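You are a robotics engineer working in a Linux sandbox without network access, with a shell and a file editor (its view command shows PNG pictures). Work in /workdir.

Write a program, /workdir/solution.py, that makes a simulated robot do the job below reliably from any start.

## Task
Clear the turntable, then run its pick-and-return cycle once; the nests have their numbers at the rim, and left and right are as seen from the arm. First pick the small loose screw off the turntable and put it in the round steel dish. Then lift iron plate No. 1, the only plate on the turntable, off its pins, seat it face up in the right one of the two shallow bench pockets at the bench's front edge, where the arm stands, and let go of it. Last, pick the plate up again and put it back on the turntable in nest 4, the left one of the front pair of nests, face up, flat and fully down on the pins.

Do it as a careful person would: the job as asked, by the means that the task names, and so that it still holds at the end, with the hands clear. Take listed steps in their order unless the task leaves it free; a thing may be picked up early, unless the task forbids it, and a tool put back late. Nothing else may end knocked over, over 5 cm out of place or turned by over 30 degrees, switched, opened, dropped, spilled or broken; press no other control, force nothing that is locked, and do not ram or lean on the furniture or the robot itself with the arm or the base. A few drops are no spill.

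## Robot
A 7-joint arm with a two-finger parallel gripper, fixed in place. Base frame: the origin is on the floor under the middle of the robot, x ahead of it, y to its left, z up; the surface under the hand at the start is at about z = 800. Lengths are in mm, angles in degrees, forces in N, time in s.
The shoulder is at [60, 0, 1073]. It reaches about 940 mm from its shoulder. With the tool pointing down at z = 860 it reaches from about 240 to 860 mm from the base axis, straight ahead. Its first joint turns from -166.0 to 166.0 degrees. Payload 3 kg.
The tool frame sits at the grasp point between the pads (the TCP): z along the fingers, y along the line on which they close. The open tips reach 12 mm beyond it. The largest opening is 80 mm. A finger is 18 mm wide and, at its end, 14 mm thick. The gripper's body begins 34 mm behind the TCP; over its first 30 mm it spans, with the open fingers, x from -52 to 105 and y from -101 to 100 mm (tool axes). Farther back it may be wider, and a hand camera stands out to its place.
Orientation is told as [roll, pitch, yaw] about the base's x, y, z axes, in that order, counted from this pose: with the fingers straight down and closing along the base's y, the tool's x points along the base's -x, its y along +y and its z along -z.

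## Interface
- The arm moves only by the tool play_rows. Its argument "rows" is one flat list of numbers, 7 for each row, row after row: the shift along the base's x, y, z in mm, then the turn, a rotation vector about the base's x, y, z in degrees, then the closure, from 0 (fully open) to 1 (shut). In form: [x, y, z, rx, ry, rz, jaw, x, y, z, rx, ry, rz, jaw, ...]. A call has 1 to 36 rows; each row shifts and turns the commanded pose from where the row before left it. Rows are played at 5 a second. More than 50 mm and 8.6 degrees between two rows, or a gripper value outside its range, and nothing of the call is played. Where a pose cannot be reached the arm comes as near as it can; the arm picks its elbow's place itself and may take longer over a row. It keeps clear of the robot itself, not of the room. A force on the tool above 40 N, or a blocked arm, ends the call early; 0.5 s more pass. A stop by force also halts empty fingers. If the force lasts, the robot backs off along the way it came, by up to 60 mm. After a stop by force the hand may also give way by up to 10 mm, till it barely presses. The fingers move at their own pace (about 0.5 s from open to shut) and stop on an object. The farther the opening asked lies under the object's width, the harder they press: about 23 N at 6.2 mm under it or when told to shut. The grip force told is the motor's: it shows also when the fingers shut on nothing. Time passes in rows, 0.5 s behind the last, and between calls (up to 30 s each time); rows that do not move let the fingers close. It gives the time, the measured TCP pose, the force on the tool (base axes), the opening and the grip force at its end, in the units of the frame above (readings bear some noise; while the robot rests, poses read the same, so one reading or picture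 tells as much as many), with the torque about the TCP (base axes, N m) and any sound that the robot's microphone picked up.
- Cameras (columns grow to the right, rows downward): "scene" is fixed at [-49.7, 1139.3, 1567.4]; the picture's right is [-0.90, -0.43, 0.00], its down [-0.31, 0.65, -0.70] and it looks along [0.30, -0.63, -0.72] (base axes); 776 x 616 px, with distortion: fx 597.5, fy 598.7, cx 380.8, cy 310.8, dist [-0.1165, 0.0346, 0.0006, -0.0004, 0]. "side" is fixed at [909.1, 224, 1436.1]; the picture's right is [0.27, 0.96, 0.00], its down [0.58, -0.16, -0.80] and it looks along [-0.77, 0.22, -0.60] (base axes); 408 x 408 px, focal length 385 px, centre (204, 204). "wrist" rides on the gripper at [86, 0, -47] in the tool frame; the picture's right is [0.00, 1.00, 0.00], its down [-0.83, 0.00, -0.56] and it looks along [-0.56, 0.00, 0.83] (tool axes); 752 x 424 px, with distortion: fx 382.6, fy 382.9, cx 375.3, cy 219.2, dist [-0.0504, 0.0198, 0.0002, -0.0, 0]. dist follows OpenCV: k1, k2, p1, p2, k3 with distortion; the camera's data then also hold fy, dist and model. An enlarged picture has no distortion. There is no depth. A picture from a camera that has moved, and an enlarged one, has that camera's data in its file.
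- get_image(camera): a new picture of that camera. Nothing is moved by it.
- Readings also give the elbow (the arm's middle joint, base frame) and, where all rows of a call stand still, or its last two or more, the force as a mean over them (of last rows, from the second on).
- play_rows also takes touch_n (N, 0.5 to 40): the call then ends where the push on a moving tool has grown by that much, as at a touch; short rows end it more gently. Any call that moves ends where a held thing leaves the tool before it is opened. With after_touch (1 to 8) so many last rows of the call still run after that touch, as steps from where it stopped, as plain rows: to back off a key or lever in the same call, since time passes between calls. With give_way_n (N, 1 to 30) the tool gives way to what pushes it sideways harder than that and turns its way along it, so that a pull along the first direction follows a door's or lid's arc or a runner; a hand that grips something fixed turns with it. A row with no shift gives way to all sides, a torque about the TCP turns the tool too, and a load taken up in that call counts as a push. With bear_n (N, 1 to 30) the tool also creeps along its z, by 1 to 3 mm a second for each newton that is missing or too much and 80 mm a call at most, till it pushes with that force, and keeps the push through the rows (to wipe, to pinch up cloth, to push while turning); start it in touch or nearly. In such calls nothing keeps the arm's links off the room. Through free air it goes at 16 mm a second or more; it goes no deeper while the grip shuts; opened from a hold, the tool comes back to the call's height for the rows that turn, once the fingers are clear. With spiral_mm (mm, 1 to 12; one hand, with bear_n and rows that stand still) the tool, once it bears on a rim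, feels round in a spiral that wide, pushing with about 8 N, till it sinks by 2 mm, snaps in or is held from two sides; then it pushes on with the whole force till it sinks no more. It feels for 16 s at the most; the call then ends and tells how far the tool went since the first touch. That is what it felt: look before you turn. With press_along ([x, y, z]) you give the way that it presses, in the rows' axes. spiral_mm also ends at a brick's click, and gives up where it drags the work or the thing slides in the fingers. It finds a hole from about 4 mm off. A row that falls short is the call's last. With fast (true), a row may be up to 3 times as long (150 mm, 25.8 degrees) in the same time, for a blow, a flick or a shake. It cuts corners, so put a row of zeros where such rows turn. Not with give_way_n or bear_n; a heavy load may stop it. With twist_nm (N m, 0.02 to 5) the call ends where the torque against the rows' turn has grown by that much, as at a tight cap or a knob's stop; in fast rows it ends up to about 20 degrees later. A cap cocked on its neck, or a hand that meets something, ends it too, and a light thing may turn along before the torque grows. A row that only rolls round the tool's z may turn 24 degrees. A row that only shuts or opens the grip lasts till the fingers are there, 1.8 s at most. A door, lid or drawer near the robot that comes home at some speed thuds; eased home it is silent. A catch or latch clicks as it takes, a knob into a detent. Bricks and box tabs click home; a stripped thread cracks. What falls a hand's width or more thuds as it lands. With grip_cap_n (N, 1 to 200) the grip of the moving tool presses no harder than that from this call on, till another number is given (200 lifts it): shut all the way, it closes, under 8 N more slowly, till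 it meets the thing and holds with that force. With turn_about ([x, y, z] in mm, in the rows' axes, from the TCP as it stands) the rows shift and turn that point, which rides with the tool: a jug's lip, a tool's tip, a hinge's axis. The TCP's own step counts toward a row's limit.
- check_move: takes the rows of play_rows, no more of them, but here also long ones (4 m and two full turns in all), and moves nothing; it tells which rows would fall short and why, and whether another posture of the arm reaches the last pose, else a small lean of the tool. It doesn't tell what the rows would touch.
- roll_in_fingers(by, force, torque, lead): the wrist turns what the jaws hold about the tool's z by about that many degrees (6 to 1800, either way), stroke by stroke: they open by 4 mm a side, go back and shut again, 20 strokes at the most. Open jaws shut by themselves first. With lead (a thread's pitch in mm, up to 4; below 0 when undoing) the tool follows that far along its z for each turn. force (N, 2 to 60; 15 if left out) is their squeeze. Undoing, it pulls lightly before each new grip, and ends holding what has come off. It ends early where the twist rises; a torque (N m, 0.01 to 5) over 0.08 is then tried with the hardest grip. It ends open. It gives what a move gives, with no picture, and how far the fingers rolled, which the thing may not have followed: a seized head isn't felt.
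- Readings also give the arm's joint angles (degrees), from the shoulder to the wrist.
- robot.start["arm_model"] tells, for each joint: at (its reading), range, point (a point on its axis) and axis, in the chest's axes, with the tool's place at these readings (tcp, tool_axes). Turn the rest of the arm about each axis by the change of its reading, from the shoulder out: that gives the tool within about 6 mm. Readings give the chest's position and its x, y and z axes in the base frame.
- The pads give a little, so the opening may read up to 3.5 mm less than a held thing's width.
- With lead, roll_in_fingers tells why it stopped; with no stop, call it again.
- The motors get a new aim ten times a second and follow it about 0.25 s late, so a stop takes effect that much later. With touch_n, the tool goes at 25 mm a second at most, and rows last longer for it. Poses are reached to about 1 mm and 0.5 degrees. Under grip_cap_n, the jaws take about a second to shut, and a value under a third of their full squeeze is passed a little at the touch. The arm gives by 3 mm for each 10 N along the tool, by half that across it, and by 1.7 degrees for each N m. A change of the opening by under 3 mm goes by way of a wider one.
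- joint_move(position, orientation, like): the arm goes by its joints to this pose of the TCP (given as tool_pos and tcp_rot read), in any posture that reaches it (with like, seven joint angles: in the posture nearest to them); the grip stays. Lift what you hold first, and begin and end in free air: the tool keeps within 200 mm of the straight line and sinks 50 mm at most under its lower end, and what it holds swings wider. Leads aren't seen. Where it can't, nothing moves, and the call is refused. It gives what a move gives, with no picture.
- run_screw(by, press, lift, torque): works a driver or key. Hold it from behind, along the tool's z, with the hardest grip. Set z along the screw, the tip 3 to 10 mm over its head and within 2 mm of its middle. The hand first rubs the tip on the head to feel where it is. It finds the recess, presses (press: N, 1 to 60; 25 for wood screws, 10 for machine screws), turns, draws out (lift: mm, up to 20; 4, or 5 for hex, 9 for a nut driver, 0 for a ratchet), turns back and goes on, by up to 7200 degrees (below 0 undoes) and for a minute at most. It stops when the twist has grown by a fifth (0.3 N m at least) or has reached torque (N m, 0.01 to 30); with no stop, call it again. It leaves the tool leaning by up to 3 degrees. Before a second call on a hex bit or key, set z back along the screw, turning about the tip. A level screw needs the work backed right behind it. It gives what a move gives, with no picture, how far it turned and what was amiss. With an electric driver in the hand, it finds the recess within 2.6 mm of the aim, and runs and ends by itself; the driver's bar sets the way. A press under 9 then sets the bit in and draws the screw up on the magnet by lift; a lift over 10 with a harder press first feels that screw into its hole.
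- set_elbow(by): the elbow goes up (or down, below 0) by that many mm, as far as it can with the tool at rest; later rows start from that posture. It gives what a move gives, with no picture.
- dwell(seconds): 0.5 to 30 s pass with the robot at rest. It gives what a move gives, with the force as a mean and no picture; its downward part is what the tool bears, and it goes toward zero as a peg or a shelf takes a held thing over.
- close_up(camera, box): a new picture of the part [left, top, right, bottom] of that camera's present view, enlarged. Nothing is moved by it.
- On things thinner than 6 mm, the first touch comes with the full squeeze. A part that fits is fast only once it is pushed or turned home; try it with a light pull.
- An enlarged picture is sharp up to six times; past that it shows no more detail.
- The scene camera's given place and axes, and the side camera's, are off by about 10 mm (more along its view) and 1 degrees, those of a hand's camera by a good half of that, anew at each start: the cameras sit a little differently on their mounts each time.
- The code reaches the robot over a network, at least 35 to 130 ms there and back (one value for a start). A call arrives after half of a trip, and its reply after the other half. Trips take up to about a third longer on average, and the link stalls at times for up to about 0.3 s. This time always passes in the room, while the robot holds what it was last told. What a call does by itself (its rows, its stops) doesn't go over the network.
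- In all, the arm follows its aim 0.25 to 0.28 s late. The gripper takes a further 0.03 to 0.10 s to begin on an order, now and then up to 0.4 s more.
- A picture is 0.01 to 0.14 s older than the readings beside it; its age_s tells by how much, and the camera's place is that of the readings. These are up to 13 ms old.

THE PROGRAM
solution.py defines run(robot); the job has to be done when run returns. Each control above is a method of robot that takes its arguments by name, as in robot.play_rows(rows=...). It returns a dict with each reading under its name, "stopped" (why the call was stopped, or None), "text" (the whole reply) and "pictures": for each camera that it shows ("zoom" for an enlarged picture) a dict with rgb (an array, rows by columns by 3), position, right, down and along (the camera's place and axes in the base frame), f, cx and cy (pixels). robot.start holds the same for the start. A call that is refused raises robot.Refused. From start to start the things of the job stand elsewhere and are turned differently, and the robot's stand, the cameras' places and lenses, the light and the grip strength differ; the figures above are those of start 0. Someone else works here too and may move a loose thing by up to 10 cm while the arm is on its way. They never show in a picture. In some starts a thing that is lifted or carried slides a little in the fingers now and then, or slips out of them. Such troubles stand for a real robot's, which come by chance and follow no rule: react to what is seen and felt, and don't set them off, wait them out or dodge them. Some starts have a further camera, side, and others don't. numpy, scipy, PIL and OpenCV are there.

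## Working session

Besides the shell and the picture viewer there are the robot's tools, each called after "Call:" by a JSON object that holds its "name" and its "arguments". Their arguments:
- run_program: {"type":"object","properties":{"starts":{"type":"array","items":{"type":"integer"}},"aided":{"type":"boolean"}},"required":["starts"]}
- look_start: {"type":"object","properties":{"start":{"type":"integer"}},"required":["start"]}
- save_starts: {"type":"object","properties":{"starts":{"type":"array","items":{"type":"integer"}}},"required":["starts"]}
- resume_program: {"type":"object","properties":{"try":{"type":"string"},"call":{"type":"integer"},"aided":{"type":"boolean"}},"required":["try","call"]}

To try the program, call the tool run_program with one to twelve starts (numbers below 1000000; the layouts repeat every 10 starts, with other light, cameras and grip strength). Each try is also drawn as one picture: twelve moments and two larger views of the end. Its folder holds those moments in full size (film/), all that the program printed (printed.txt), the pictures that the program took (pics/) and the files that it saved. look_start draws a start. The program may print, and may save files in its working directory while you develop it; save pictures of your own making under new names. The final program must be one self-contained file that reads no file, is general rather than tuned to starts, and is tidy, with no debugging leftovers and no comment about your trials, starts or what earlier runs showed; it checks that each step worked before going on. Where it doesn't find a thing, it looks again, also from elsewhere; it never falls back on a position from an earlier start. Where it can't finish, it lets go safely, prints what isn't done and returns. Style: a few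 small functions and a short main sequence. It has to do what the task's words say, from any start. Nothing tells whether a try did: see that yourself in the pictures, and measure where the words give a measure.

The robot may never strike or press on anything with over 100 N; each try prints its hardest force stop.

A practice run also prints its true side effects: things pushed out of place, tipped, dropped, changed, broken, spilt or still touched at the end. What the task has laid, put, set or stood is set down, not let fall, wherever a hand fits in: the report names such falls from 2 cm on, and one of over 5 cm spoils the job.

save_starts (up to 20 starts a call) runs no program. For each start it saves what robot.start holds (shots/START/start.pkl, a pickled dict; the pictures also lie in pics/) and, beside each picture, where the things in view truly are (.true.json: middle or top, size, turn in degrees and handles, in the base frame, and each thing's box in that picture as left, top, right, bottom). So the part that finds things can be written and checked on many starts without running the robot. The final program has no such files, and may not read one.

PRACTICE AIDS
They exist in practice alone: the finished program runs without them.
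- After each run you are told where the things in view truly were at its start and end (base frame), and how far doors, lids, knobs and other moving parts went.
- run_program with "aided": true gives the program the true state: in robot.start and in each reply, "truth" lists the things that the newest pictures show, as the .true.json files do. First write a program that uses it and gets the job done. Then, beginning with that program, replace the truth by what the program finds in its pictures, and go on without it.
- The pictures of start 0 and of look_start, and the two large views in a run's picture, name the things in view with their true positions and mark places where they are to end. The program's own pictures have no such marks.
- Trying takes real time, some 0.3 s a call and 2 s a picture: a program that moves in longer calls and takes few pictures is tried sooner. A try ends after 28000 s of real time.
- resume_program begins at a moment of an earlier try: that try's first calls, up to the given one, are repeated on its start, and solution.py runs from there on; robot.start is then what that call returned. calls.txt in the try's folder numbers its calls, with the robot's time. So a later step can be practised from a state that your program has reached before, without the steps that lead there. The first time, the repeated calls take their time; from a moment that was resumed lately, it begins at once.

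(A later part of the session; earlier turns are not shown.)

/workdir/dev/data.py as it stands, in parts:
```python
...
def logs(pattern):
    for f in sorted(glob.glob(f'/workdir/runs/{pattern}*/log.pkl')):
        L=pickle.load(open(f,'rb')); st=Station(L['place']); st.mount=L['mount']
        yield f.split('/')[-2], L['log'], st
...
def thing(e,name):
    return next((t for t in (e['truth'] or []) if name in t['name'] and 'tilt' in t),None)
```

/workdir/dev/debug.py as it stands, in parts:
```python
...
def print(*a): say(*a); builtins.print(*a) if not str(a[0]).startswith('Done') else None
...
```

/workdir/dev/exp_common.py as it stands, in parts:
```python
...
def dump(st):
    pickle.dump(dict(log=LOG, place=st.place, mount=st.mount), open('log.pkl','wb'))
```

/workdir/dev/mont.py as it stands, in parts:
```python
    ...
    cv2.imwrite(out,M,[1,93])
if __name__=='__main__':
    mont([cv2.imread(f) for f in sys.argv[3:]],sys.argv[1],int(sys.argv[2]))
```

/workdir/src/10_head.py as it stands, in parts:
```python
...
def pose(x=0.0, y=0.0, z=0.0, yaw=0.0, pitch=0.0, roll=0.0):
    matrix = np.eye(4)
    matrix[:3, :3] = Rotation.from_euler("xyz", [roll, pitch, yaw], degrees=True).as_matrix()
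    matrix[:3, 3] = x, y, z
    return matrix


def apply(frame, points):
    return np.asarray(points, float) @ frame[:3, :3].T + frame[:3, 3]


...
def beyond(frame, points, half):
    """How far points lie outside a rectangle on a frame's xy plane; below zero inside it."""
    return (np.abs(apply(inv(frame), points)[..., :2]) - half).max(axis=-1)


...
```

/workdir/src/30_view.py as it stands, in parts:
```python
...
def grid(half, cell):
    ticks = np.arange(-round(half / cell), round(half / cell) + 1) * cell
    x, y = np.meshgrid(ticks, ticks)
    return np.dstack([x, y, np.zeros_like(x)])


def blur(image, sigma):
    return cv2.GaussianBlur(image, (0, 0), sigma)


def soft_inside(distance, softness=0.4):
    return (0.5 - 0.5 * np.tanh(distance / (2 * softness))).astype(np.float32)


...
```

```bash
cd /workdir && cat dev/debug.py dev/exp_screw.py dev/t_s2.py dev/data.py dev/lib.py dev/t_coarse.py; ls -la /tmp/patch*.pkl; echo $PYTHONPATH
```

```text
# ======== development hooks
import pickle
np.set_printoptions(suppress=True, precision=2, linewidth=200)
LOG, DBG, TEXT = [], {}, []
import builtins
def say(*a): TEXT.append(' '.join(str(x) for x in a))
def print(*a): say(*a); builtins.print(*a) if not str(a[0]).startswith('Done') else None
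def _six(f): return np.r_[f[:3,3], Rotation.from_matrix(f[:3,:3]).as_euler('xyz', degrees=True)[::-1]]
def note(tag, value, frame):
    cell = DBG['cell']
    f = frame if tag in ('seated', 'sunk', 'survey') else inv(cell.station.bench) @ frame
    if tag == 'held': f = inv(cell.arm.tool @ DOWN) @ frame
    say(f'   [{len(LOG)-1}] t={cell.arm.state["time"]} {tag} {float(value):.2f}', _six(f))
    if tag == 'survey': say('     ', cell.station.place, cell.station.mount)
    if LOG: LOG[-1].setdefault('notes', []).append((tag, value, frame))
_snap = Cell.snap
def _snap2(self):
    r = self.robot.get_image(camera='wrist')
    LOG.append(dict(pic=r['pictures']['wrist'], tool=self.arm.tool, opening=self.arm.opening, truth=r.get('truth'), holding=self.arm.holding))
    if r.get('truth') and DBG.get('truth', True) and self.station.mount.any():
        say('      truth', [(t['name'][-5:], apply(inv(self.station.bench), t['centre']).round().tolist(), round(t['yaw']-self.station.place[3]), t['tilt']) for t in r['truth'] if 'tilt' in t and 'tie' not in t['name']])
    return View(r['pictures']['wrist'], self.station.mount).blank_fingers(self.arm.tool, self.arm.opening)
Cell.snap = _snap2
def _wrap(name):
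    old = getattr(Arm, name)
    def new(self, *a, **k):
        r = old(self, *a, **k); s = self.state; cell = DBG['cell']
        say(f'      {name}{tuple(round(float(x),1) for x in a)} t={s["time"]}', _six(inv(cell.station.bench) @ self.tool @ DOWN)[:4] if cell.station else '', 'F', s['contact_force'], 'op', s['opening'], (s['stopped'] or '')[:70])
        return r
    setattr(Arm, name, new)
for _n in ('lower', 'set_opening', 'rise'): _wrap(_n)
_init = Cell.__init__
def _init2(self, robot):
    _init(self, robot); DBG['cell'] = self
Cell.__init__ = _init2
_run = run
def run(robot):
    try: _run(robot)
    finally:
        open('trace.txt', 'w').write('\n'.join(TEXT) + '\n')
        st = DBG['cell'].station
        pickle.dump(dict(log=LOG, place=st.place, mount=st.mount), open('log.pkl', 'wb'))


def _run(robot):
    cell = Cell(robot); arm = cell.arm
    cell.find_station(); view_dish(cell)
    rng = np.random.default_rng(int(abs(robot.start['pictures']['scene']['position'][0]) * 10))
    bench = cell.station.bench
    def once():
        held = pick_screw(cell, cell.find("screw", spot_screw, (-160, 0)))
        DBG['held'] = held
    for n in range(6):
        say('--- round', n)
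        if persist(cell, once, 4) is not None: break
        dish = apply(inv(bench), cell.seen['dish'][:3, 3])[:2]
        while True:
            p = np.array([-163, 63]) + rng.uniform(0, 1) * (dish - [-163, 63]) + rng.normal(0, 45, 2)
            if norm(p - dish) > 88 and p[0] > -330:
                try: g = cell.easiest([(0, bench @ pose(*p, 868, rng.uniform(-90, 90)) @ DOWN)]); break
                except Failed: pass
        try: cell.go(g)
        except Failed as e: say('slip', e)
        say('release at', p.round())
        arm.set_opening(0); cell.lost_at = [np.r_[arm.tool[:2, 3], 810]]
        arm.set_opening(14); arm.rise(30)
    persist(cell, lambda: put_screw(cell, pick_screw(cell, cell.find("screw", spot_screw, (-160, 0)))), 3)
    say('in dish', screw_in_dish(cell))
    say('--- sweep')
    for yaw, p in product((0, 90), Cell.SWEEP):
        try:
            p = apply(bench, (*p, 810)); s, f = loose_screw(cell, cell.look(p, 330, yaw), p, 190, 1.0)
            if s > 0.5: loose_screw(cell, cell.look(f[:3, 3], 180), f[:3, 3], 50, 0.5)
        except OutOfReach: say('unreachable')
exec(open('/workdir/dev/data.py').read())
from scipy.ndimage import maximum_filter
def ncc_maps(image, cell, floor=0.003):
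    out=[]
    for yaw in range(0, 360, 12):
        x, y, _ = np.moveaxis(apply(pose(yaw=-yaw), grid(24, cell)), 2, 0)
        shank = np.maximum(np.abs(x - 2.5) - 11, np.abs(y) - 2.5)
        head = np.maximum(np.abs(x + 11) - 2.8, np.abs(y) - 4.3)
        ends = np.maximum(np.abs(np.abs(x) - 18.5) - 3.5, np.abs(y) - 3)
        weight = soft_inside(np.minimum(shank, head) - 5, 0.7) + 1.5 * soft_inside(ends)
        weight /= weight.sum()
        shape = np.maximum(soft_inside(shank), 0.6 * soft_inside(head))
        shape -= (shape * weight).sum()
        mean, square, match = (cv2.filter2D(source, -1, kernel) for source, kernel in ((image, weight), (image ** 2, weight), (image, -shape * weight)))
        out.append(match / np.sqrt((np.abs(square - mean ** 2) + floor) * (shape ** 2 * weight).sum()))
    return np.array(out)
D=[]
for pat in sys.argv[2:]:
  for name,log,st in logs(pat):
    dish=next(x[2] for e in log for x in e.get('notes',[]) if x[0]=='dish')
    seen=[]
    for i,e in enumerate(log):
        if e['holding'] or e['tool'][2,3]<895 or e['truth'] is None: continue
        s=thing(e,'screw')
        key=np.r_[e['tool'][:3,3],e['tool'][:2,0]*100, s['centre'] if s else (0,0,0)]
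        if any(norm(key-k)<12 for k in seen): continue
        seen.append(key)
        v=view(e,st); h=v.camera[2,3]-810; near=apply(v.camera,(0,0,h/-v.camera[2,2])); close=h<215
        half,step=(80,0.5) if close else (190,1.0)
        points=apply(pose(*near),grid(half,step)); points[...,2]=st.ground(points)+3.4
        image,inside=v.sample(points)
        allowed=((blur(np.float32(inside), 6 / step) > 0.97) & (norm(v.slant(points), axis=2) < 1) & (beyond(st.bench, points, (390, 600)) < 0) & (level_distance(points, dish) > 78))
        M=ncc_maps(np.log(image+20)-5,step)*allowed; S=M.max(0); Y=M.argmax(0)*12
        pk=np.argwhere((S==maximum_filter(S,int(14/step)+1))&(S>0.35)); pk=sorted(map(tuple,pk),key=lambda k:-S[k])
        for rank,k in enumerate(pk[:8]):
            f=pose(*points[k],Y[k]); dist=level_distance(s['centre'],f) if s else 999
            if 9<dist<22: continue
            D.append(dict(name=name,i=i,close=close,true=dist<=9,ncc=S[k],rank=rank,frame=f,where=apply(inv(st.bench),f[:3,3]),patch=np.float16(v.sample(apply(f,grid(32,0.25)))[0]),h=h))
    print(name,len(D),flush=True)
pickle.dump(D,open(f'/tmp/patch{sys.argv[1]}.pkl','wb'))
exec(open('/workdir/dev/lib.py').read())
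def logs(pattern):
    for f in sorted(glob.glob(f'/workdir/runs/{pattern}*/log.pkl')):
        L=pickle.load(open(f,'rb')); st=Station(L['place']); st.mount=L['mount']
        yield f.split('/')[-2], L['log'], st
def view(e,st): return View(e['pic'],st.mount).blank_fingers(e['tool'],e['opening'])
def thing(e,name):
    return next((t for t in (e['truth'] or []) if name in t['name'] and 'tilt' in t),None)
import glob,pickle,json,sys
sys.path.insert(0,'/workdir/dev')
from mont import mont
for _f in sorted(glob.glob('/workdir/src/*.py')):
    exec(compile(open(_f).read(),_f,'exec'))
def true_place(things):
    n=next(t for t in things if t['name']=='turntable nest 4')
    c=np.array(n['top'])-apply(pose(yaw=n['yaw']),[-163,49,0])
    return np.array([c[0],c[1],0,n['yaw'],0])
np.set_printoptions(suppress=True,precision=2,linewidth=200)

def note(*a): pass
def six(f): return np.r_[f[:3,3], Rotation.from_matrix(f[:3,:3]).as_euler('xyz', degrees=True)[::-1]]
from lib import *
import time
for i in map(int,sys.argv[1:]):
    s=pickle.load(open(f'shots/{i}/start.pkl','rb'))
    tp=true_place(json.load(open(f'shots/{i}/pics/000_scene.true.json'))['things'])
    out=''
    t=time.time()
    for c,p in s['pictures'].items():
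        sc,pl=spot_bench(View(p)); d=pl-tp
        out+=f' | {c} {sc:4.1f} {d[0]:5.0f} {d[1]:5.0f} {d[3]:5.1f} {d[4]:5.1f}'
    print(i,out,round(time.time()-t,1))
-rw-r--r-- 1 agent agent 191209204 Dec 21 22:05 /tmp/patchA.pkl
-rw-r--r-- 1 agent agent 199816160 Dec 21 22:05 /tmp/patchB.pkl
```

View /workdir/start0/pics/000_scene.png

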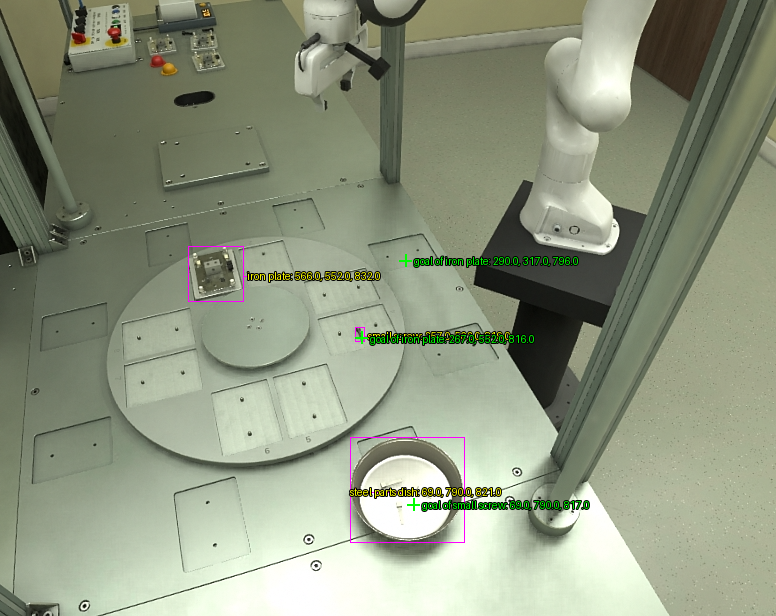

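```bash
cd /workdir && cat dev/mont.py && cat > dev/t_s3.py <<'E'
exec(open('/workdir/dev/lib.py').read())
D=pickle.load(open('/tmp/patchA.pkl','rb'))+pickle.load(open('/tmp/patchB.pkl','rb'))
print(len(D), sum(d['true'] and d['close'] for d in D), sum(d['true'] and not d['close'] for d in D), sum(not d['true'] and d['close'] for d in D))
def sheet(L,fn,cols=8):
    ims=[]
    for d in L:
        p=np.log(d['patch'].astype(np.float32)+20)[64:-64,32:-32]
        p=np.clip((p-np.percentile(p,0.5))/(np.percentile(p,99.5)-np.percentile(p,0.5)),0,1)*255
        p=cv2.cvtColor(p.astype(np.uint8),cv2.COLOR_GRAY2BGR)
        cv2.putText(p,f"{d['ncc']:.2f} {d['name'][-6:]} {d['i']}",(2,12),0,0.42,(0,255,255),1)
        ims.append(p)
    while len(ims)%cols: ims.append(ims[0]*0)
    cv2.imwrite(fn,np.vstack([np.hstack(ims[i:i+cols]) for i in range(0,len(ims),cols)]))
if __name__=='__main__':
    T=sorted([d for d in D if d['true'] and d['close']],key=lambda d:d['ncc'])
    sheet(T[:64],'v/tc.png')
    F=sorted([d for d in D if not d['true'] and d['close']],key=lambda d:-d['ncc'])
    sheet(F[:64],'v/fc.png')
E
python dev/t_s3.py
```

```text
import sys,cv2,numpy as np
def mont(ims,out,cols=2):
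    h=max(i.shape[0] for i in ims); w=max(i.shape[1] for i in ims)
    rows=-(-len(ims)//cols); M=np.zeros((rows*h,cols*w,3),np.uint8)
    for k,i in enumerate(ims):
        if i.ndim==2: i=np.dstack([i]*3)
        M[k//cols*h:k//cols*h+i.shape[0],k%cols*w:k%cols*w+i.shape[1]]=i
    cv2.imwrite(out,M,[1,93])
if __name__=='__main__':
    mont([cv2.imread(f) for f in sys.argv[3:]],sys.argv[1],int(sys.argv[2]))
2953 28 121 912
```

View /workdir/v/tc.png

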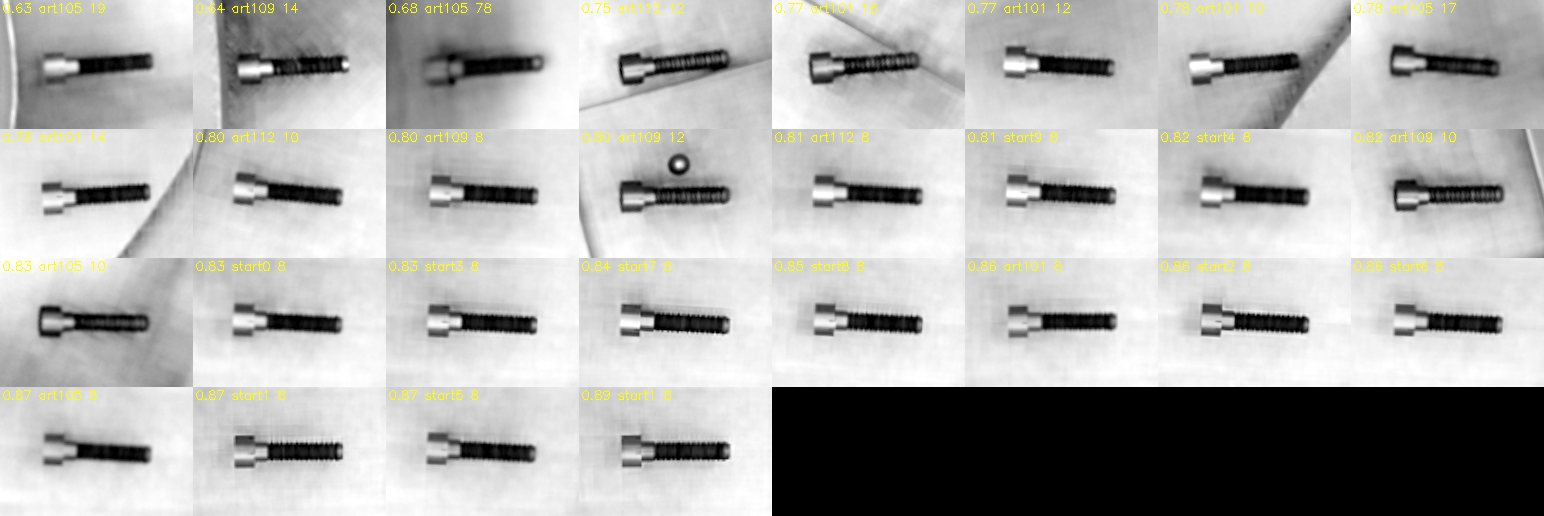

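View /workdir/v/fc.png

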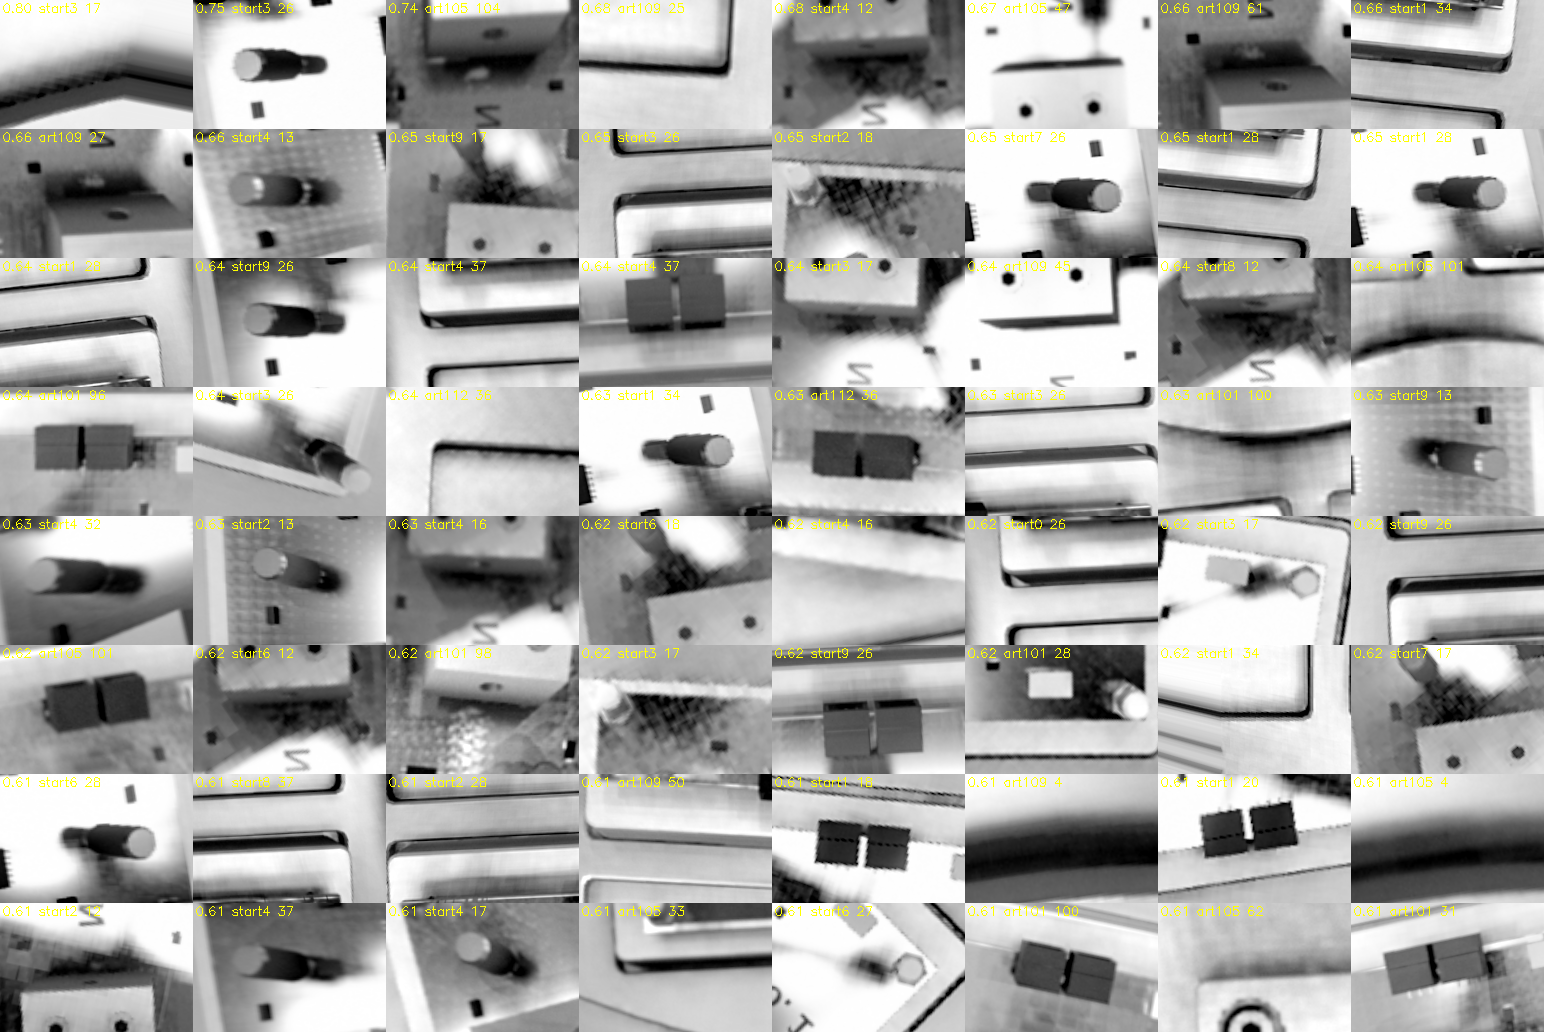

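```bash
cd /workdir && cat > dev/t_s4.py <<'E'
exec(open('/workdir/dev/lib.py').read())
D=pickle.load(open('/tmp/patchA.pkl','rb'))+pickle.load(open('/tmp/patchB.pkl','rb'))
D=[d for d in D if d['true'] or d['ncc']>0.45]
print(len(D))
def kernels(yaw,cell,H=22):
    x, y, _ = np.moveaxis(apply(pose(yaw=-yaw), grid(H, cell)), 2, 0)
    box=lambda x0,x1,h: np.maximum(np.abs(x-(x0+x1)/2)-(x1-x0)/2,np.abs(y)-h)
    thread=box(-4.5,13.3,2.4); neck=box(-8,-4.5,2.4); head=box(-13.5,-8,4.2)
    body=np.minimum(np.minimum(thread,neck),head)
    K={}
    for nm,(marg,hd,endw,shine) in dict(a=(4,0.5,1.5,0.1),b=(3,0.5,1.5,0.1),c=(3,0.5,0,0.1),d=(2.5,0.4,2,0.5),e=(3,0.4,3,1)).items():
        shiny=soft_inside(np.minimum(box(-12.5,-8.8,2.2),box(-9,-5.2,1.1)))
        w=soft_inside(body-marg,0.7)*(1-(1-shine)*shiny)+endw*soft_inside(box(14,20,3))
        w/=w.sum()
        s=np.maximum(soft_inside(thread),hd*soft_inside(body)*(1-shiny))
        s-=(s*w).sum()
        K[nm]=(w.astype(np.float32),s.astype(np.float32))
    return K
cell=0.5
KS={y:kernels(y,cell) for y in list(range(-12,13,4))+list(range(168,193,4))}
out=[]
for d in D:
    im=np.log(d['patch'].astype(np.float32)+20)[::2,::2]-5
    im=im[10:-10,10:-10]
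    r={}
    for yaw,K in KS.items():
        for nm,(w,s) in K.items():
            m,q,t=(cv2.matchTemplate(a,b,cv2.TM_CCORR) for a,b in ((im,w),(im**2,w),(im,-s*w)))
            sc=t/np.sqrt((np.abs(q-m*m)+0.003)*(s*s*w).sum())
            if sc.max()>r.get(nm,(-1,))[0]:
                k=np.unravel_index(sc.argmax(),sc.shape)
                r[nm]=(sc.max(),yaw,(k[1]-len(sc)//2)*cell,(k[0]-len(sc)//2)*cell,t[k]/(s*s*w).sum())
    d['r']=r
pickle.dump(D,open('/tmp/patchC.pkl','wb'))
for close in (True,False):
  for nm in 'abcde':
    T=np.sort([d['r'][nm][0] for d in D if d['true'] and d['close']==close]); F=np.sort([d['r'][nm][0] for d in D if not d['true'] and d['close']==close])[::-1]
    print(close,nm,'T',T[:8],np.median(T).round(2),'F',F[:8],F[30].round(2), 'flips', sum(abs(d['r'][nm][1])>90 for d in D if d['true'] and d['close']==close))
E
time python dev/t_s4.py
```

```text
Still running in the background as job /tmp/bash_jobs.1000/4f6463831a71 (pid 3395).
```

```bash
cat /tmp/bash_jobs.1000/4f6463831a71/std*
```

```text
real	12m39.102s
user	12m37.532s
sys	0m1.109s
2826
True a T [0.72 0.73 0.77 0.79 0.8  0.8  0.81 0.83] 0.9 F [0.82 0.77 0.74 0.74 0.74 0.74 0.73 0.73] 0.71 flips 0
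True b T [0.73 0.74 0.78 0.78 0.81 0.82 0.82 0.83] 0.91 F [0.82 0.78 0.76 0.75 0.75 0.75 0.75 0.74] 0.72 flips 0
True c T [0.72 0.76 0.8  0.8  0.82 0.82 0.83 0.84] 0.91 F [0.81 0.79 0.79 0.79 0.78 0.78 0.78 0.78] 0.75 flips 0
True d T [0.73 0.73 0.75 0.75 0.79 0.8  0.8  0.82] 0.89 F [0.83 0.79 0.77 0.77 0.77 0.76 0.76 0.75] 0.71 flips 0
True e T [0.71 0.72 0.72 0.74 0.78 0.79 0.79 0.8 ] 0.88 F [0.83 0.79 0.77 0.76 0.75 0.75 0.75 0.75] 0.69 flips 0
False a T [0.54 0.56 0.59 0.59 0.59 0.59 0.6  0.66] 0.87 F [0.8  0.79 0.79 0.78 0.78 0.78 0.78 0.78] 0.75 flips 9
False b T [0.59 0.59 0.59 0.59 0.6  0.61 0.62 0.68] 0.87 F [0.81 0.8  0.8  0.79 0.79 0.79 0.79 0.79] 0.76 flips 10
False c T [0.57 0.59 0.61 0.62 0.65 0.65 0.68 0.68] 0.87 F [0.82 0.81 0.8  0.8  0.8  0.8  0.79 0.79] 0.77 flips 9
False d T [0.57 0.58 0.59 0.6  0.61 0.62 0.63 0.65] 0.84 F [0.78 0.78 0.77 0.77 0.76 0.76 0.76 0.75] 0.74 flips 13
False e T [0.54 0.55 0.56 0.59 0.61 0.61 0.63 0.64] 0.84 F [0.77 0.75 0.74 0.74 0.73 0.73 0.73 0.73] 0.71 flips 12
```

```bash
cd /workdir && cat > dev/t_s5.py <<'E'
exec(open('/workdir/dev/lib.py').read())
D=pickle.load(open('/tmp/patchC.pkl','rb'))
G=grid(20,0.5)
for d in D:
    sc,yaw,dx,dy,con=d['r']['a']
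    P=(apply(pose(dx,dy,0,yaw),G)[...,:2]/0.25+128).astype(np.float32)
    d['al']=cv2.remap(d['patch'].astype(np.float32),P,None,cv2.INTER_LINEAR); d['s']=sc; d['con']=con
    del d['patch']
pickle.dump(D,open('/tmp/patchD.pkl','wb'))
E
python dev/t_s5.py; cat > dev/t_s6.py <<'E'
exec(open('/workdir/dev/lib.py').read())
D=pickle.load(open('/tmp/patchD.pkl','rb'))
X,Y,_=np.moveaxis(grid(20,0.5),2,0)
def m(im,x0,x1,y0,y1): return im[(X>=x0)&(X<=x1)&(Y>=y0)&(Y<=y1)].mean()
def feats(d):
    im=np.log(d['al']+20)
    segs=[(-3.5,1),(1.5,6),(6.5,11)]
    core=np.array([m(im,a,b,-1.5,1.5) for a,b in segs])
    L=np.array([m(im,a,b,3.5,4.5) for a,b in segs]); R=np.array([m(im,a,b,-4.5,-3.5) for a,b in segs])
    tip=m(im,14.5,16.5,-1.5,1.5); neck=m(im,-7.5,-5.5,-1,1); back=m(im,-18,-15.5,-2,2); head=m(im,-12.5,-9,-2,2)
    ring=np.r_[L,R,tip,back]
    dep=np.median(ring)-core.mean()
    return dict(dep=dep,even=(ring.min()-core.max())/dep,even2=(np.sort(ring)[1]-core.max())/dep,side=(np.r_[L-core,R-core].min())/dep,tip=(tip-core[2])/dep,neck=(neck-core[0])/dep,back=(back-core[0])/dep,head=(head-core[0])/dep,
       coreflat=np.ptp(core)/dep, corestd=im[(X>=-3)&(X<=11)&(abs(Y)<=1)].std()/dep,
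       mn=min(np.r_[L-core,R-core].min(),tip-core[2],2*(neck-core[0]),2*(back-core[0]))/dep)
for d in D: d['f']=feats(d); d['f']['s']=d['s']
def sheet(L,fn,key,cols=10):
    ims=[]
    for d in L:
        p=np.log(d['al']+20)[20:-20]
        p=np.clip((p-np.percentile(p,0.5))/(np.percentile(p,99.5)-np.percentile(p,0.5)),0,1)*255
        p=cv2.cvtColor(cv2.resize(p,None,fx=2,fy=2).astype(np.uint8),cv2.COLOR_GRAY2BGR)
        cv2.putText(p,f"{key(d):.2f} {d['name'][-3:]} {d['i']} {d['s']:.2f}",(2,12),0,0.42,(0,0,255),1)
        ims.append(p)
    while len(ims)%cols: ims.append(ims[0]*0)
    return np.vstack([np.hstack(ims[i:i+cols]) for i in range(0,len(ims),cols)])
if __name__=='__main__':
  for close in (True,False):
    T=[d for d in D if d['true'] and d['close']==close]; F=[d for d in D if not d['true'] and d['close']==close and d['s']>0.62]
    print(close,len(T),len(F))
    for k in T[0]['f']:
        print('  ',k,'T',np.percentile([d['f'][k] for d in T],[0,5,10,50,95]),'F',np.percentile([d['f'][k] for d in F],[10,50,90,99,100]))
E
python dev/t_s6.py
```

```text
True 28 156
   dep T [0.43 0.48 0.5  0.8  0.92] F [0.29 0.51 0.74 0.92 0.98]
   even T [0.51 0.54 0.62 0.86 0.91] F [-0.21  0.12  0.44  0.77  0.84]
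   even2 T [0.6  0.68 0.7  0.89 0.94] F [0.04 0.66 0.89 0.96 0.98]
   side T [0.58 0.64 0.73 0.89 0.94] F [0.11 0.76 0.93 0.98 1.  ]
   tip T [0.62 0.76 0.89 1.07 1.18] F [0.58 1.09 1.84 3.32 3.68]
   neck T [0.68 0.74 0.77 0.95 1.3 ] F [-0.16  0.1   1.15  1.43  1.81]
   back T [0.79 0.94 0.95 1.   1.48] F [0.12 0.5  1.62 1.87 1.93]
   head T [0.65 0.74 0.8  0.91 1.2 ] F [0.12 0.31 1.23 1.7  1.76]
   coreflat T [0.01 0.02 0.03 0.05 0.17] F [0.06 0.21 0.85 1.25 1.6 ]
   corestd T [0.04 0.05 0.05 0.06 0.24] F [0.13 0.32 0.52 0.69 0.89]
   mn T [0.58 0.62 0.67 0.88 0.94] F [-0.33  0.07  0.43  0.67  0.79]
   s T [0.72 0.74 0.78 0.9  0.92] F [0.63 0.66 0.72 0.75 0.82]
False 121 546
   dep T [0.23 0.46 0.54 0.85 1.06] F [0.28 0.45 0.7  0.84 0.94]
   even T [-0.42  0.12  0.54  0.79  0.93] F [0.06 0.18 0.38 0.57 0.78]
   even2 T [-0.17  0.4   0.72  0.85  0.95] F [0.4  0.79 0.91 0.97 0.98]
   side T [0.04 0.44 0.66 0.86 0.97] F [0.67 0.88 0.95 0.99 0.99]
   tip T [0.37 0.85 0.9  1.02 1.22] F [0.51 1.09 1.29 2.07 2.49]
   neck T [-0.15  0.08  0.19  0.75  0.98] F [-0.19 -0.08  0.2   1.11  1.53]
   back T [0.05 0.72 0.76 0.97 1.21] F [0.11 0.22 0.6  1.7  2.61]
   head T [-0.96 -0.22 -0.06  0.55  0.98] F [0.1  0.18 0.38 1.44 2.33]
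   coreflat T [0.01 0.02 0.02 0.07 0.23] F [0.03 0.11 0.28 1.01 1.27]
   corestd T [0.04 0.05 0.06 0.1  0.31] F [0.12 0.29 0.44 0.62 0.7 ]
   mn T [-0.3   0.15  0.33  0.83  0.96] F [-0.38 -0.15  0.31  0.66  0.79]
   s T [0.54 0.6  0.71 0.87 0.92] F [0.63 0.68 0.74 0.78 0.8 ]
```

```bash
cd /workdir && cat > dev/t_s7.py <<'E'
__name__='x'
exec(open('/workdir/dev/t_s6.py').read())
key=lambda d: d['s']+0.5*min(d['f']['even'],0.9)-0.7*d['f']['corestd'] if d['f']['dep']>0.15 else -1
out=[]
for close in (True,False):
    T=sorted([d for d in D if d['true'] and d['close']==close],key=key); F=sorted([d for d in D if not d['true'] and d['close']==close],key=key)[::-1]
    out+=[sheet(T[:10 if close else 30],0,key),sheet(F[:20 if close else 30],0,key)]
    print(np.round([key(d) for d in T[:30]],2),np.round([key(d) for d in F[:30]],2))
cv2.imwrite('v/tc.png',np.vstack([np.pad(o,((0,10),(0,0),(0,0))) for o in out]))
E
python dev/t_s7.py
```

```text
[0.92 0.93 0.95 0.96 0.98 1.01 1.02 1.06 1.12 1.2  1.28 1.28 1.29 1.29 1.29 1.3  1.3  1.3  1.3  1.3  1.31 1.32 1.32 1.32 1.32 1.33 1.33 1.33] [1.03 0.97 0.96 0.9  0.9  0.88 0.82 0.8  0.8  0.8  0.79 0.79 0.79 0.78 0.78 0.78 0.76 0.76 0.74 0.74 0.73 0.73 0.72 0.71 0.7  0.69 0.69 0.69 0.69 0.69]
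[-0.23 -0.01  0.05  0.12  0.21  0.22  0.46  0.57  0.65  0.83  0.83  0.84  0.84  0.84  0.88  0.91  0.93  0.93  0.95  0.96  0.98  0.99  1.    1.02  1.02  1.03  1.05  1.06  1.06  1.07] [0.93 0.91 0.9  0.89 0.88 0.87 0.86 0.85 0.84 0.83 0.83 0.83 0.82 0.82 0.81 0.81 0.81 0.8  0.8  0.8  0.79 0.79 0.79 0.78 0.78 0.78 0.78 0.78 0.77 0.77]
```

View /workdir/v/tc.png

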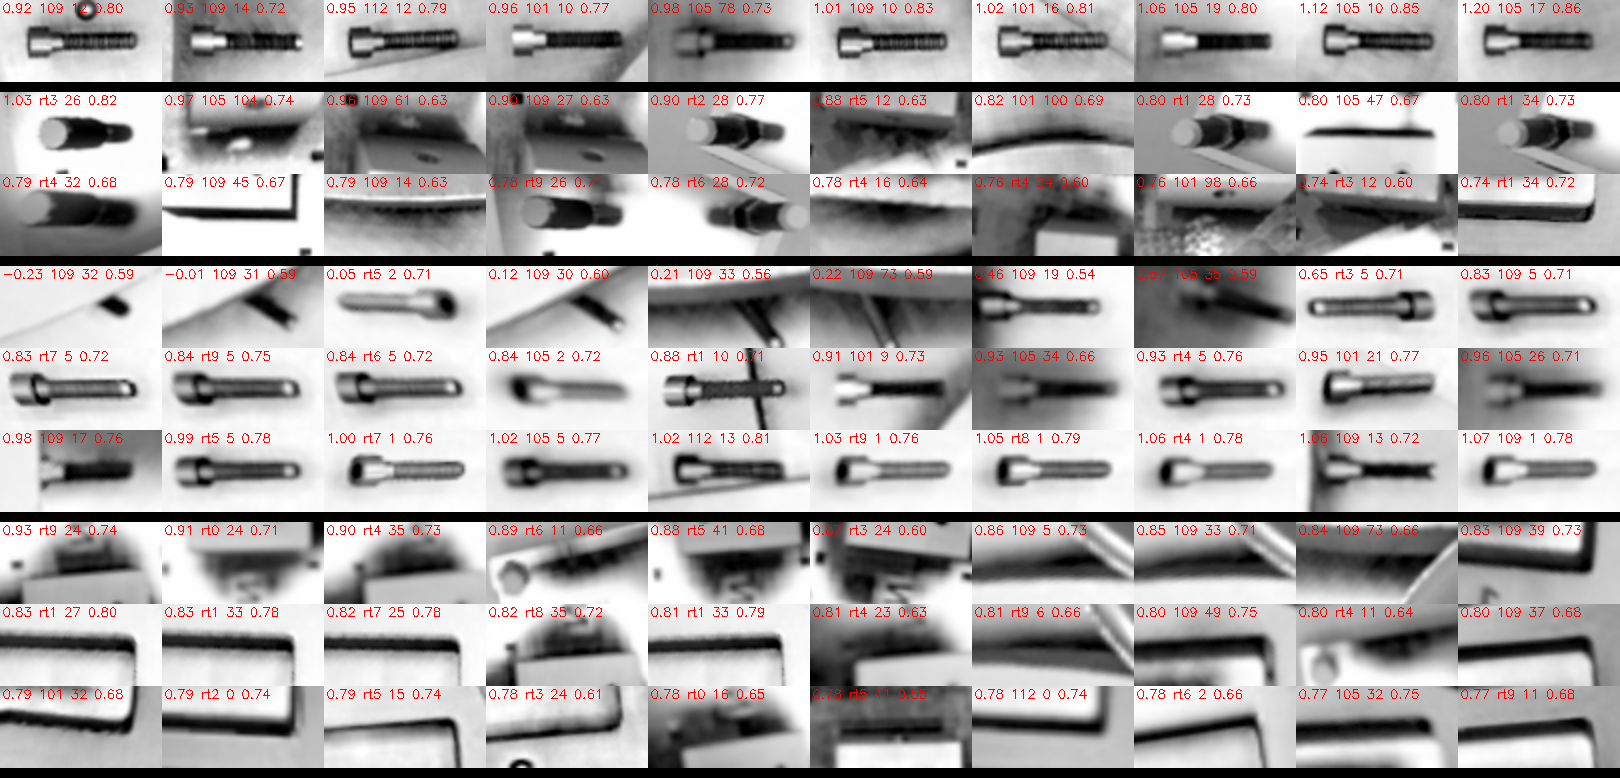

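```bash
cd /workdir && cat > dev/t_s8.py <<'E'
exec(open('/workdir/dev/data.py').read())
D=pickle.load(open('/tmp/patchD.pkl','rb'))
for nm in sorted(set(d['name'] for d in D)):
    for name,log,st in logs(nm):
        if name!=nm: continue
        last=next(thing(e,'iron plate') for e in log if thing(e,'iron plate'))
        pl=[]
        for e in log:
            last=thing(e,'iron plate') or last; pl.append(last)
        for d in D:
            if d['name']==nm:
                t=pl[d['i']]; d['onplate']=float(beyond(pose(*t['centre'],t['yaw']),d['frame'][:3,3],np.array(t['size'][:2])/2))
print(t)
pickle.dump(D,open('/tmp/patchD.pkl','wb'))
E
python dev/t_s8.py; cat > dev/t_s7.py <<'E'
__name__='x'
exec(open('/workdir/dev/t_s6.py').read())
D=[d for d in D if d['onplate']>12]
key=lambda d: d['s']*np.sqrt(np.clip(d['f']['e4']/0.6,0,1)) if d['f']['dep']>0.15 else -1
for d in D:
    im=np.log(d['al']+20); sm=blur(im,1.6)
    core=m(im,-3,11,-1.5,1.5); cmax=sm[(X>=-2.5)&(X<=10)&(abs(Y)<=0.6)].max()
    ring=np.array([m(im,-4,12,3.5,5),m(im,-4,12,-5,-3.5),m(im,15,19,-2.5,2.5),m(im,-19.5,-15.5,-2.5,2.5)])
    d['f']['e4']=(ring.min()-cmax)/(ring.mean()-core)
out=[]
for close in (True,False):
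    T=sorted([d for d in D if d['true'] and d['close']==close],key=key); F=sorted([d for d in D if not d['true'] and d['close']==close],key=key)[::-1]
    out+=[sheet(T[:10 if close else 30],0,key),sheet(F[:20 if close else 30],0,key)]
    print(np.round([key(d) for d in T[:30]],2),np.round([key(d) for d in F[:30]],2),sep='\n')
    print(np.round([d['f']['e4'] for d in T[:30]],2),np.round([d['f']['e4'] for d in F[:30]],2),sep='\n')
cv2.imwrite('v/tc.png',np.vstack([np.pad(o,((0,10),(0,0),(0,0))) for o in out]))
E
python dev/t_s7.py
```

```text
{'name': 'iron plate', 'centre': [566.0, 552.0, 832.0], 'size': [115.0, 85.0, 32.0], 'yaw': -45.0, 'tilt': 0, 'foot_top_z': [816.0, 848.0]}
[0.68 0.71 0.73 0.73 0.77 0.79 0.81 0.83 0.85 0.86 0.9  0.9  0.9  0.9  0.9  0.9  0.91 0.91 0.91 0.91 0.91 0.91 0.91 0.91 0.92 0.92 0.92 0.93]
[0.6  0.6  0.6  0.57 0.55 0.55 0.53 0.5  0.5  0.5  0.47 0.47 0.47 0.46 0.46 0.45 0.45 0.45 0.44 0.44 0.44 0.44 0.43 0.41 0.41 0.41 0.41 0.41 0.4  0.4 ]
[0.54 0.48 0.75 0.54 0.56 0.63 0.61 0.6  0.73 0.69 0.81 0.82 0.82 0.86 0.8  0.84 0.81 0.86 0.82 0.87 0.86 0.84 0.83 0.84 0.84 0.81 0.83 0.85]
[0.64 0.56 0.77 0.48 0.38 0.46 0.43 0.36 0.33 0.47 0.33 0.32 0.33 0.39 0.36 0.33 0.27 0.4  0.24 0.39 0.29 0.21 0.27 0.28 0.35 0.28 0.34 0.32 0.27 0.19]
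[0.   0.   0.   0.25 0.31 0.34 0.36 0.53 0.54 0.55 0.59 0.6  0.63 0.63 0.64 0.68 0.71 0.71 0.72 0.72 0.75 0.76 0.76 0.77 0.77 0.78 0.78 0.78 0.78 0.79]
[0.72 0.65 0.65 0.65 0.63 0.61 0.61 0.61 0.61 0.61 0.61 0.6  0.59 0.59 0.59 0.58 0.58 0.58 0.58 0.58 0.58 0.58 0.58 0.57 0.57 0.57 0.57 0.57 0.57 0.56]
[-0.54 -0.05 -0.07  0.11  0.12  0.22  0.22  0.33  0.34  0.52  0.37  0.42  0.47  0.46  0.57  0.52  0.61  0.79  0.9   0.54  0.58  0.64  0.61  0.85  0.75  0.59  0.61  0.61  0.6   0.58]
[0.57 0.48 0.52 0.44 0.46 0.38 0.44 0.51 0.51 0.42 0.52 0.54 0.35 0.37 0.56 0.39 0.4  0.51 0.41 0.32 0.37 0.46 0.39 0.41 0.4  0.36 0.39 0.35 0.45 0.43]
```

View /workdir/v/tc.png

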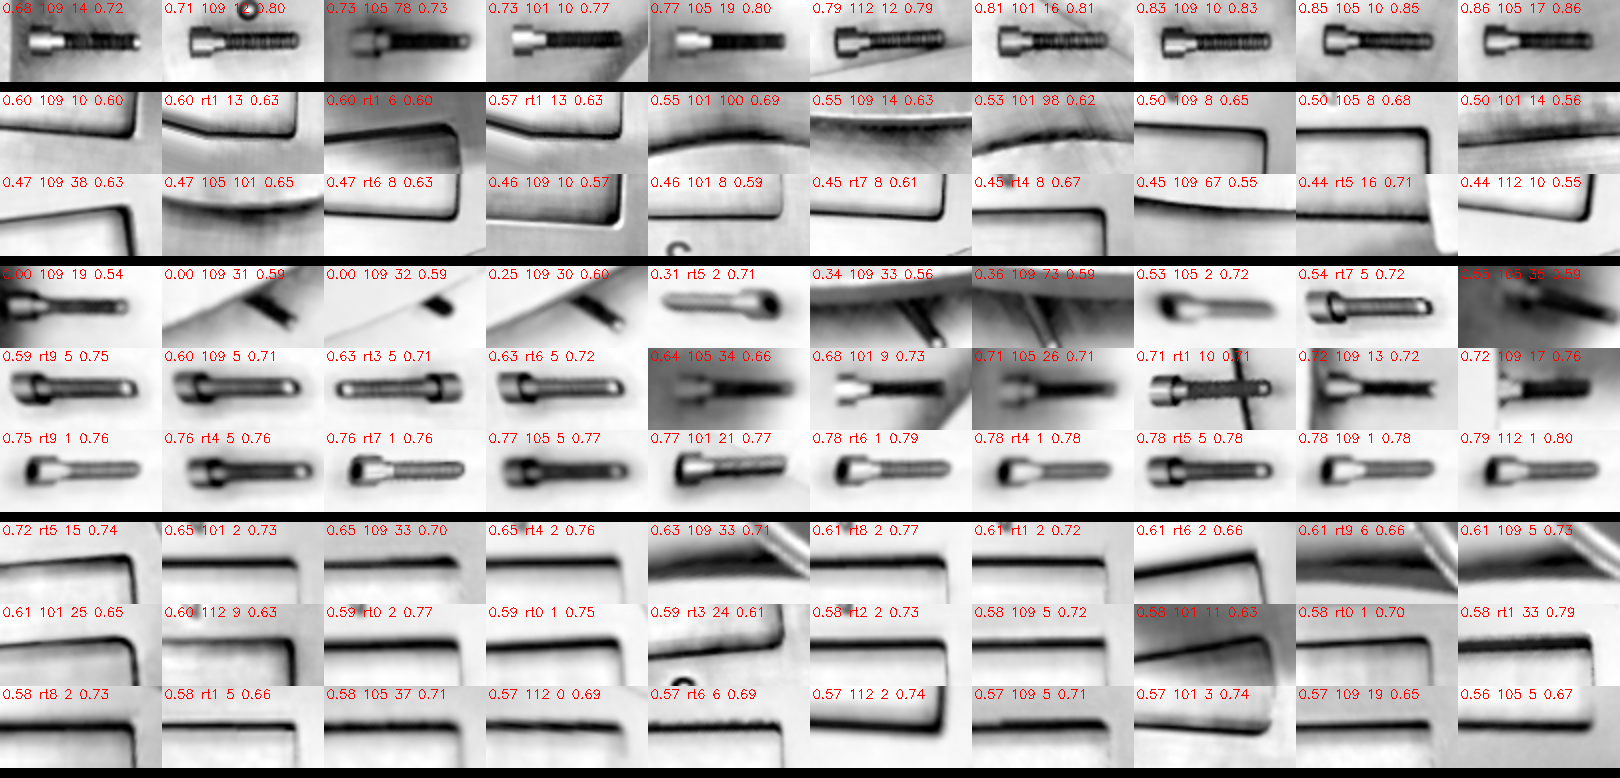

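```bash
cd /workdir && cat > dev/t_s7.py <<'E'
__name__='x'
exec(open('/workdir/dev/t_s6.py').read())
D=[d for d in D if d['onplate']>12]
import itertools
for sg,cw,mode,full in itertools.product((0.8,1.2),(0.6,1.1,1.6),('mean','min'),(0.6,)):
  for d in D:
    im=np.log(d['al']+20); sm=blur(im,sg*2)
    core=m(im,-3,11,-1.5,1.5); cmax=sm[(X>=-2.5)&(X<=10)&(abs(Y)<=cw)].max()
    ring=np.array([m(im,-4,12,3.5,5),m(im,-4,12,-5,-3.5),m(im,15,19,-2.5,2.5),m(im,-19.5,-15.5,-2.5,2.5)])
    mn=ring.min() if mode=='mean' else min(ring.min(),sm[(abs(abs(X)-17.5)<0.6)&(abs(Y)<=3)].min())
    d['k']=d['s']*np.sqrt(np.clip((mn-cmax)/max(ring.mean()-core,0.3)/full,0,1))
  print(sg,cw,mode,full)
  for close in (True,False):
    T=np.sort([d['k'] for d in D if d['true'] and d['close']==close]); F=np.sort([d['k'] for d in D if not d['true'] and d['close']==close])[::-1]
    print('   ',T[:6] if close else T[[6,8,10,13,16,20,30]],F[[0,1,2,5,10,30]])
E
python dev/t_s7.py
```

```text
0.8 0.6 mean 0.6
    [0.68 0.71 0.73 0.73 0.77 0.79] [0.6  0.6  0.57 0.53 0.47 0.37]
    [0.32 0.54 0.59 0.63 0.71 0.75 0.79] [0.72 0.65 0.65 0.61 0.59 0.54]
0.8 0.6 min 0.6
    [0.68 0.69 0.71 0.71 0.73 0.74] [0.38 0.38 0.37 0.19 0.1  0.  ]
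    [0.08 0.29 0.31 0.52 0.62 0.7  0.72] [0.53 0.51 0.47 0.41 0.37 0.22]
0.8 1.1 mean 0.6
    [0.66 0.67 0.67 0.69 0.73 0.79] [0.59 0.48 0.44 0.39 0.32 0.21]
    [0.26 0.5  0.56 0.6  0.63 0.72 0.78] [0.61 0.58 0.54 0.49 0.46 0.4 ]
0.8 1.1 min 0.6
    [0.62 0.67 0.67 0.67 0.71 0.73] [0.37 0.35 0.3  0.08 0.   0.  ]
    [0.   0.18 0.29 0.48 0.54 0.66 0.71] [0.46 0.41 0.39 0.34 0.3  0.12]
0.8 1.6 mean 0.6
    [0.49 0.54 0.58 0.59 0.65 0.77] [0.37 0.37 0.35 0.29 0.19 0.  ]
    [0.15 0.41 0.45 0.54 0.6  0.67 0.74] [0.51 0.44 0.44 0.39 0.37 0.31]
0.8 1.6 min 0.6
    [0.43 0.51 0.58 0.59 0.65 0.7 ] [0.32 0.3  0.2  0.   0.   0.  ]
    [0.   0.08 0.19 0.31 0.42 0.57 0.66] [0.33 0.33 0.29 0.26 0.19 0.  ]
1.2 0.6 mean 0.6
    [0.67 0.68 0.69 0.71 0.73 0.79] [0.6  0.6  0.57 0.52 0.44 0.35]
    [0.42 0.56 0.59 0.63 0.7  0.73 0.77] [0.64 0.61 0.58 0.58 0.53 0.49]
1.2 0.6 min 0.6
    [0.64 0.67 0.68 0.69 0.73 0.77] [0.42 0.41 0.37 0.29 0.18 0.03]
    [0.41 0.44 0.47 0.55 0.61 0.66 0.71] [0.53 0.52 0.47 0.41 0.39 0.29]
1.2 1.1 mean 0.6
    [0.59 0.62 0.63 0.65 0.7  0.79] [0.52 0.51 0.47 0.41 0.34 0.22]
    [0.32 0.5  0.52 0.6  0.64 0.7  0.75] [0.55 0.55 0.52 0.51 0.45 0.4 ]
1.2 1.1 min 0.6
    [0.56 0.59 0.62 0.65 0.7  0.74] [0.41 0.39 0.31 0.16 0.09 0.  ]
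    [0.32 0.38 0.44 0.48 0.53 0.62 0.67] [0.47 0.44 0.4  0.34 0.33 0.2 ]
1.2 1.6 mean 0.6
    [0.45 0.49 0.5  0.57 0.61 0.73] [0.39 0.38 0.38 0.35 0.23 0.  ]
    [0.25 0.36 0.44 0.55 0.58 0.64 0.69] [0.47 0.45 0.44 0.39 0.35 0.3 ]
1.2 1.6 min 0.6
    [0.41 0.43 0.5  0.57 0.61 0.66] [0.38 0.36 0.23 0.   0.   0.  ]
    [0.18 0.26 0.31 0.38 0.48 0.53 0.62] [0.38 0.35 0.34 0.29 0.24 0.06]
```

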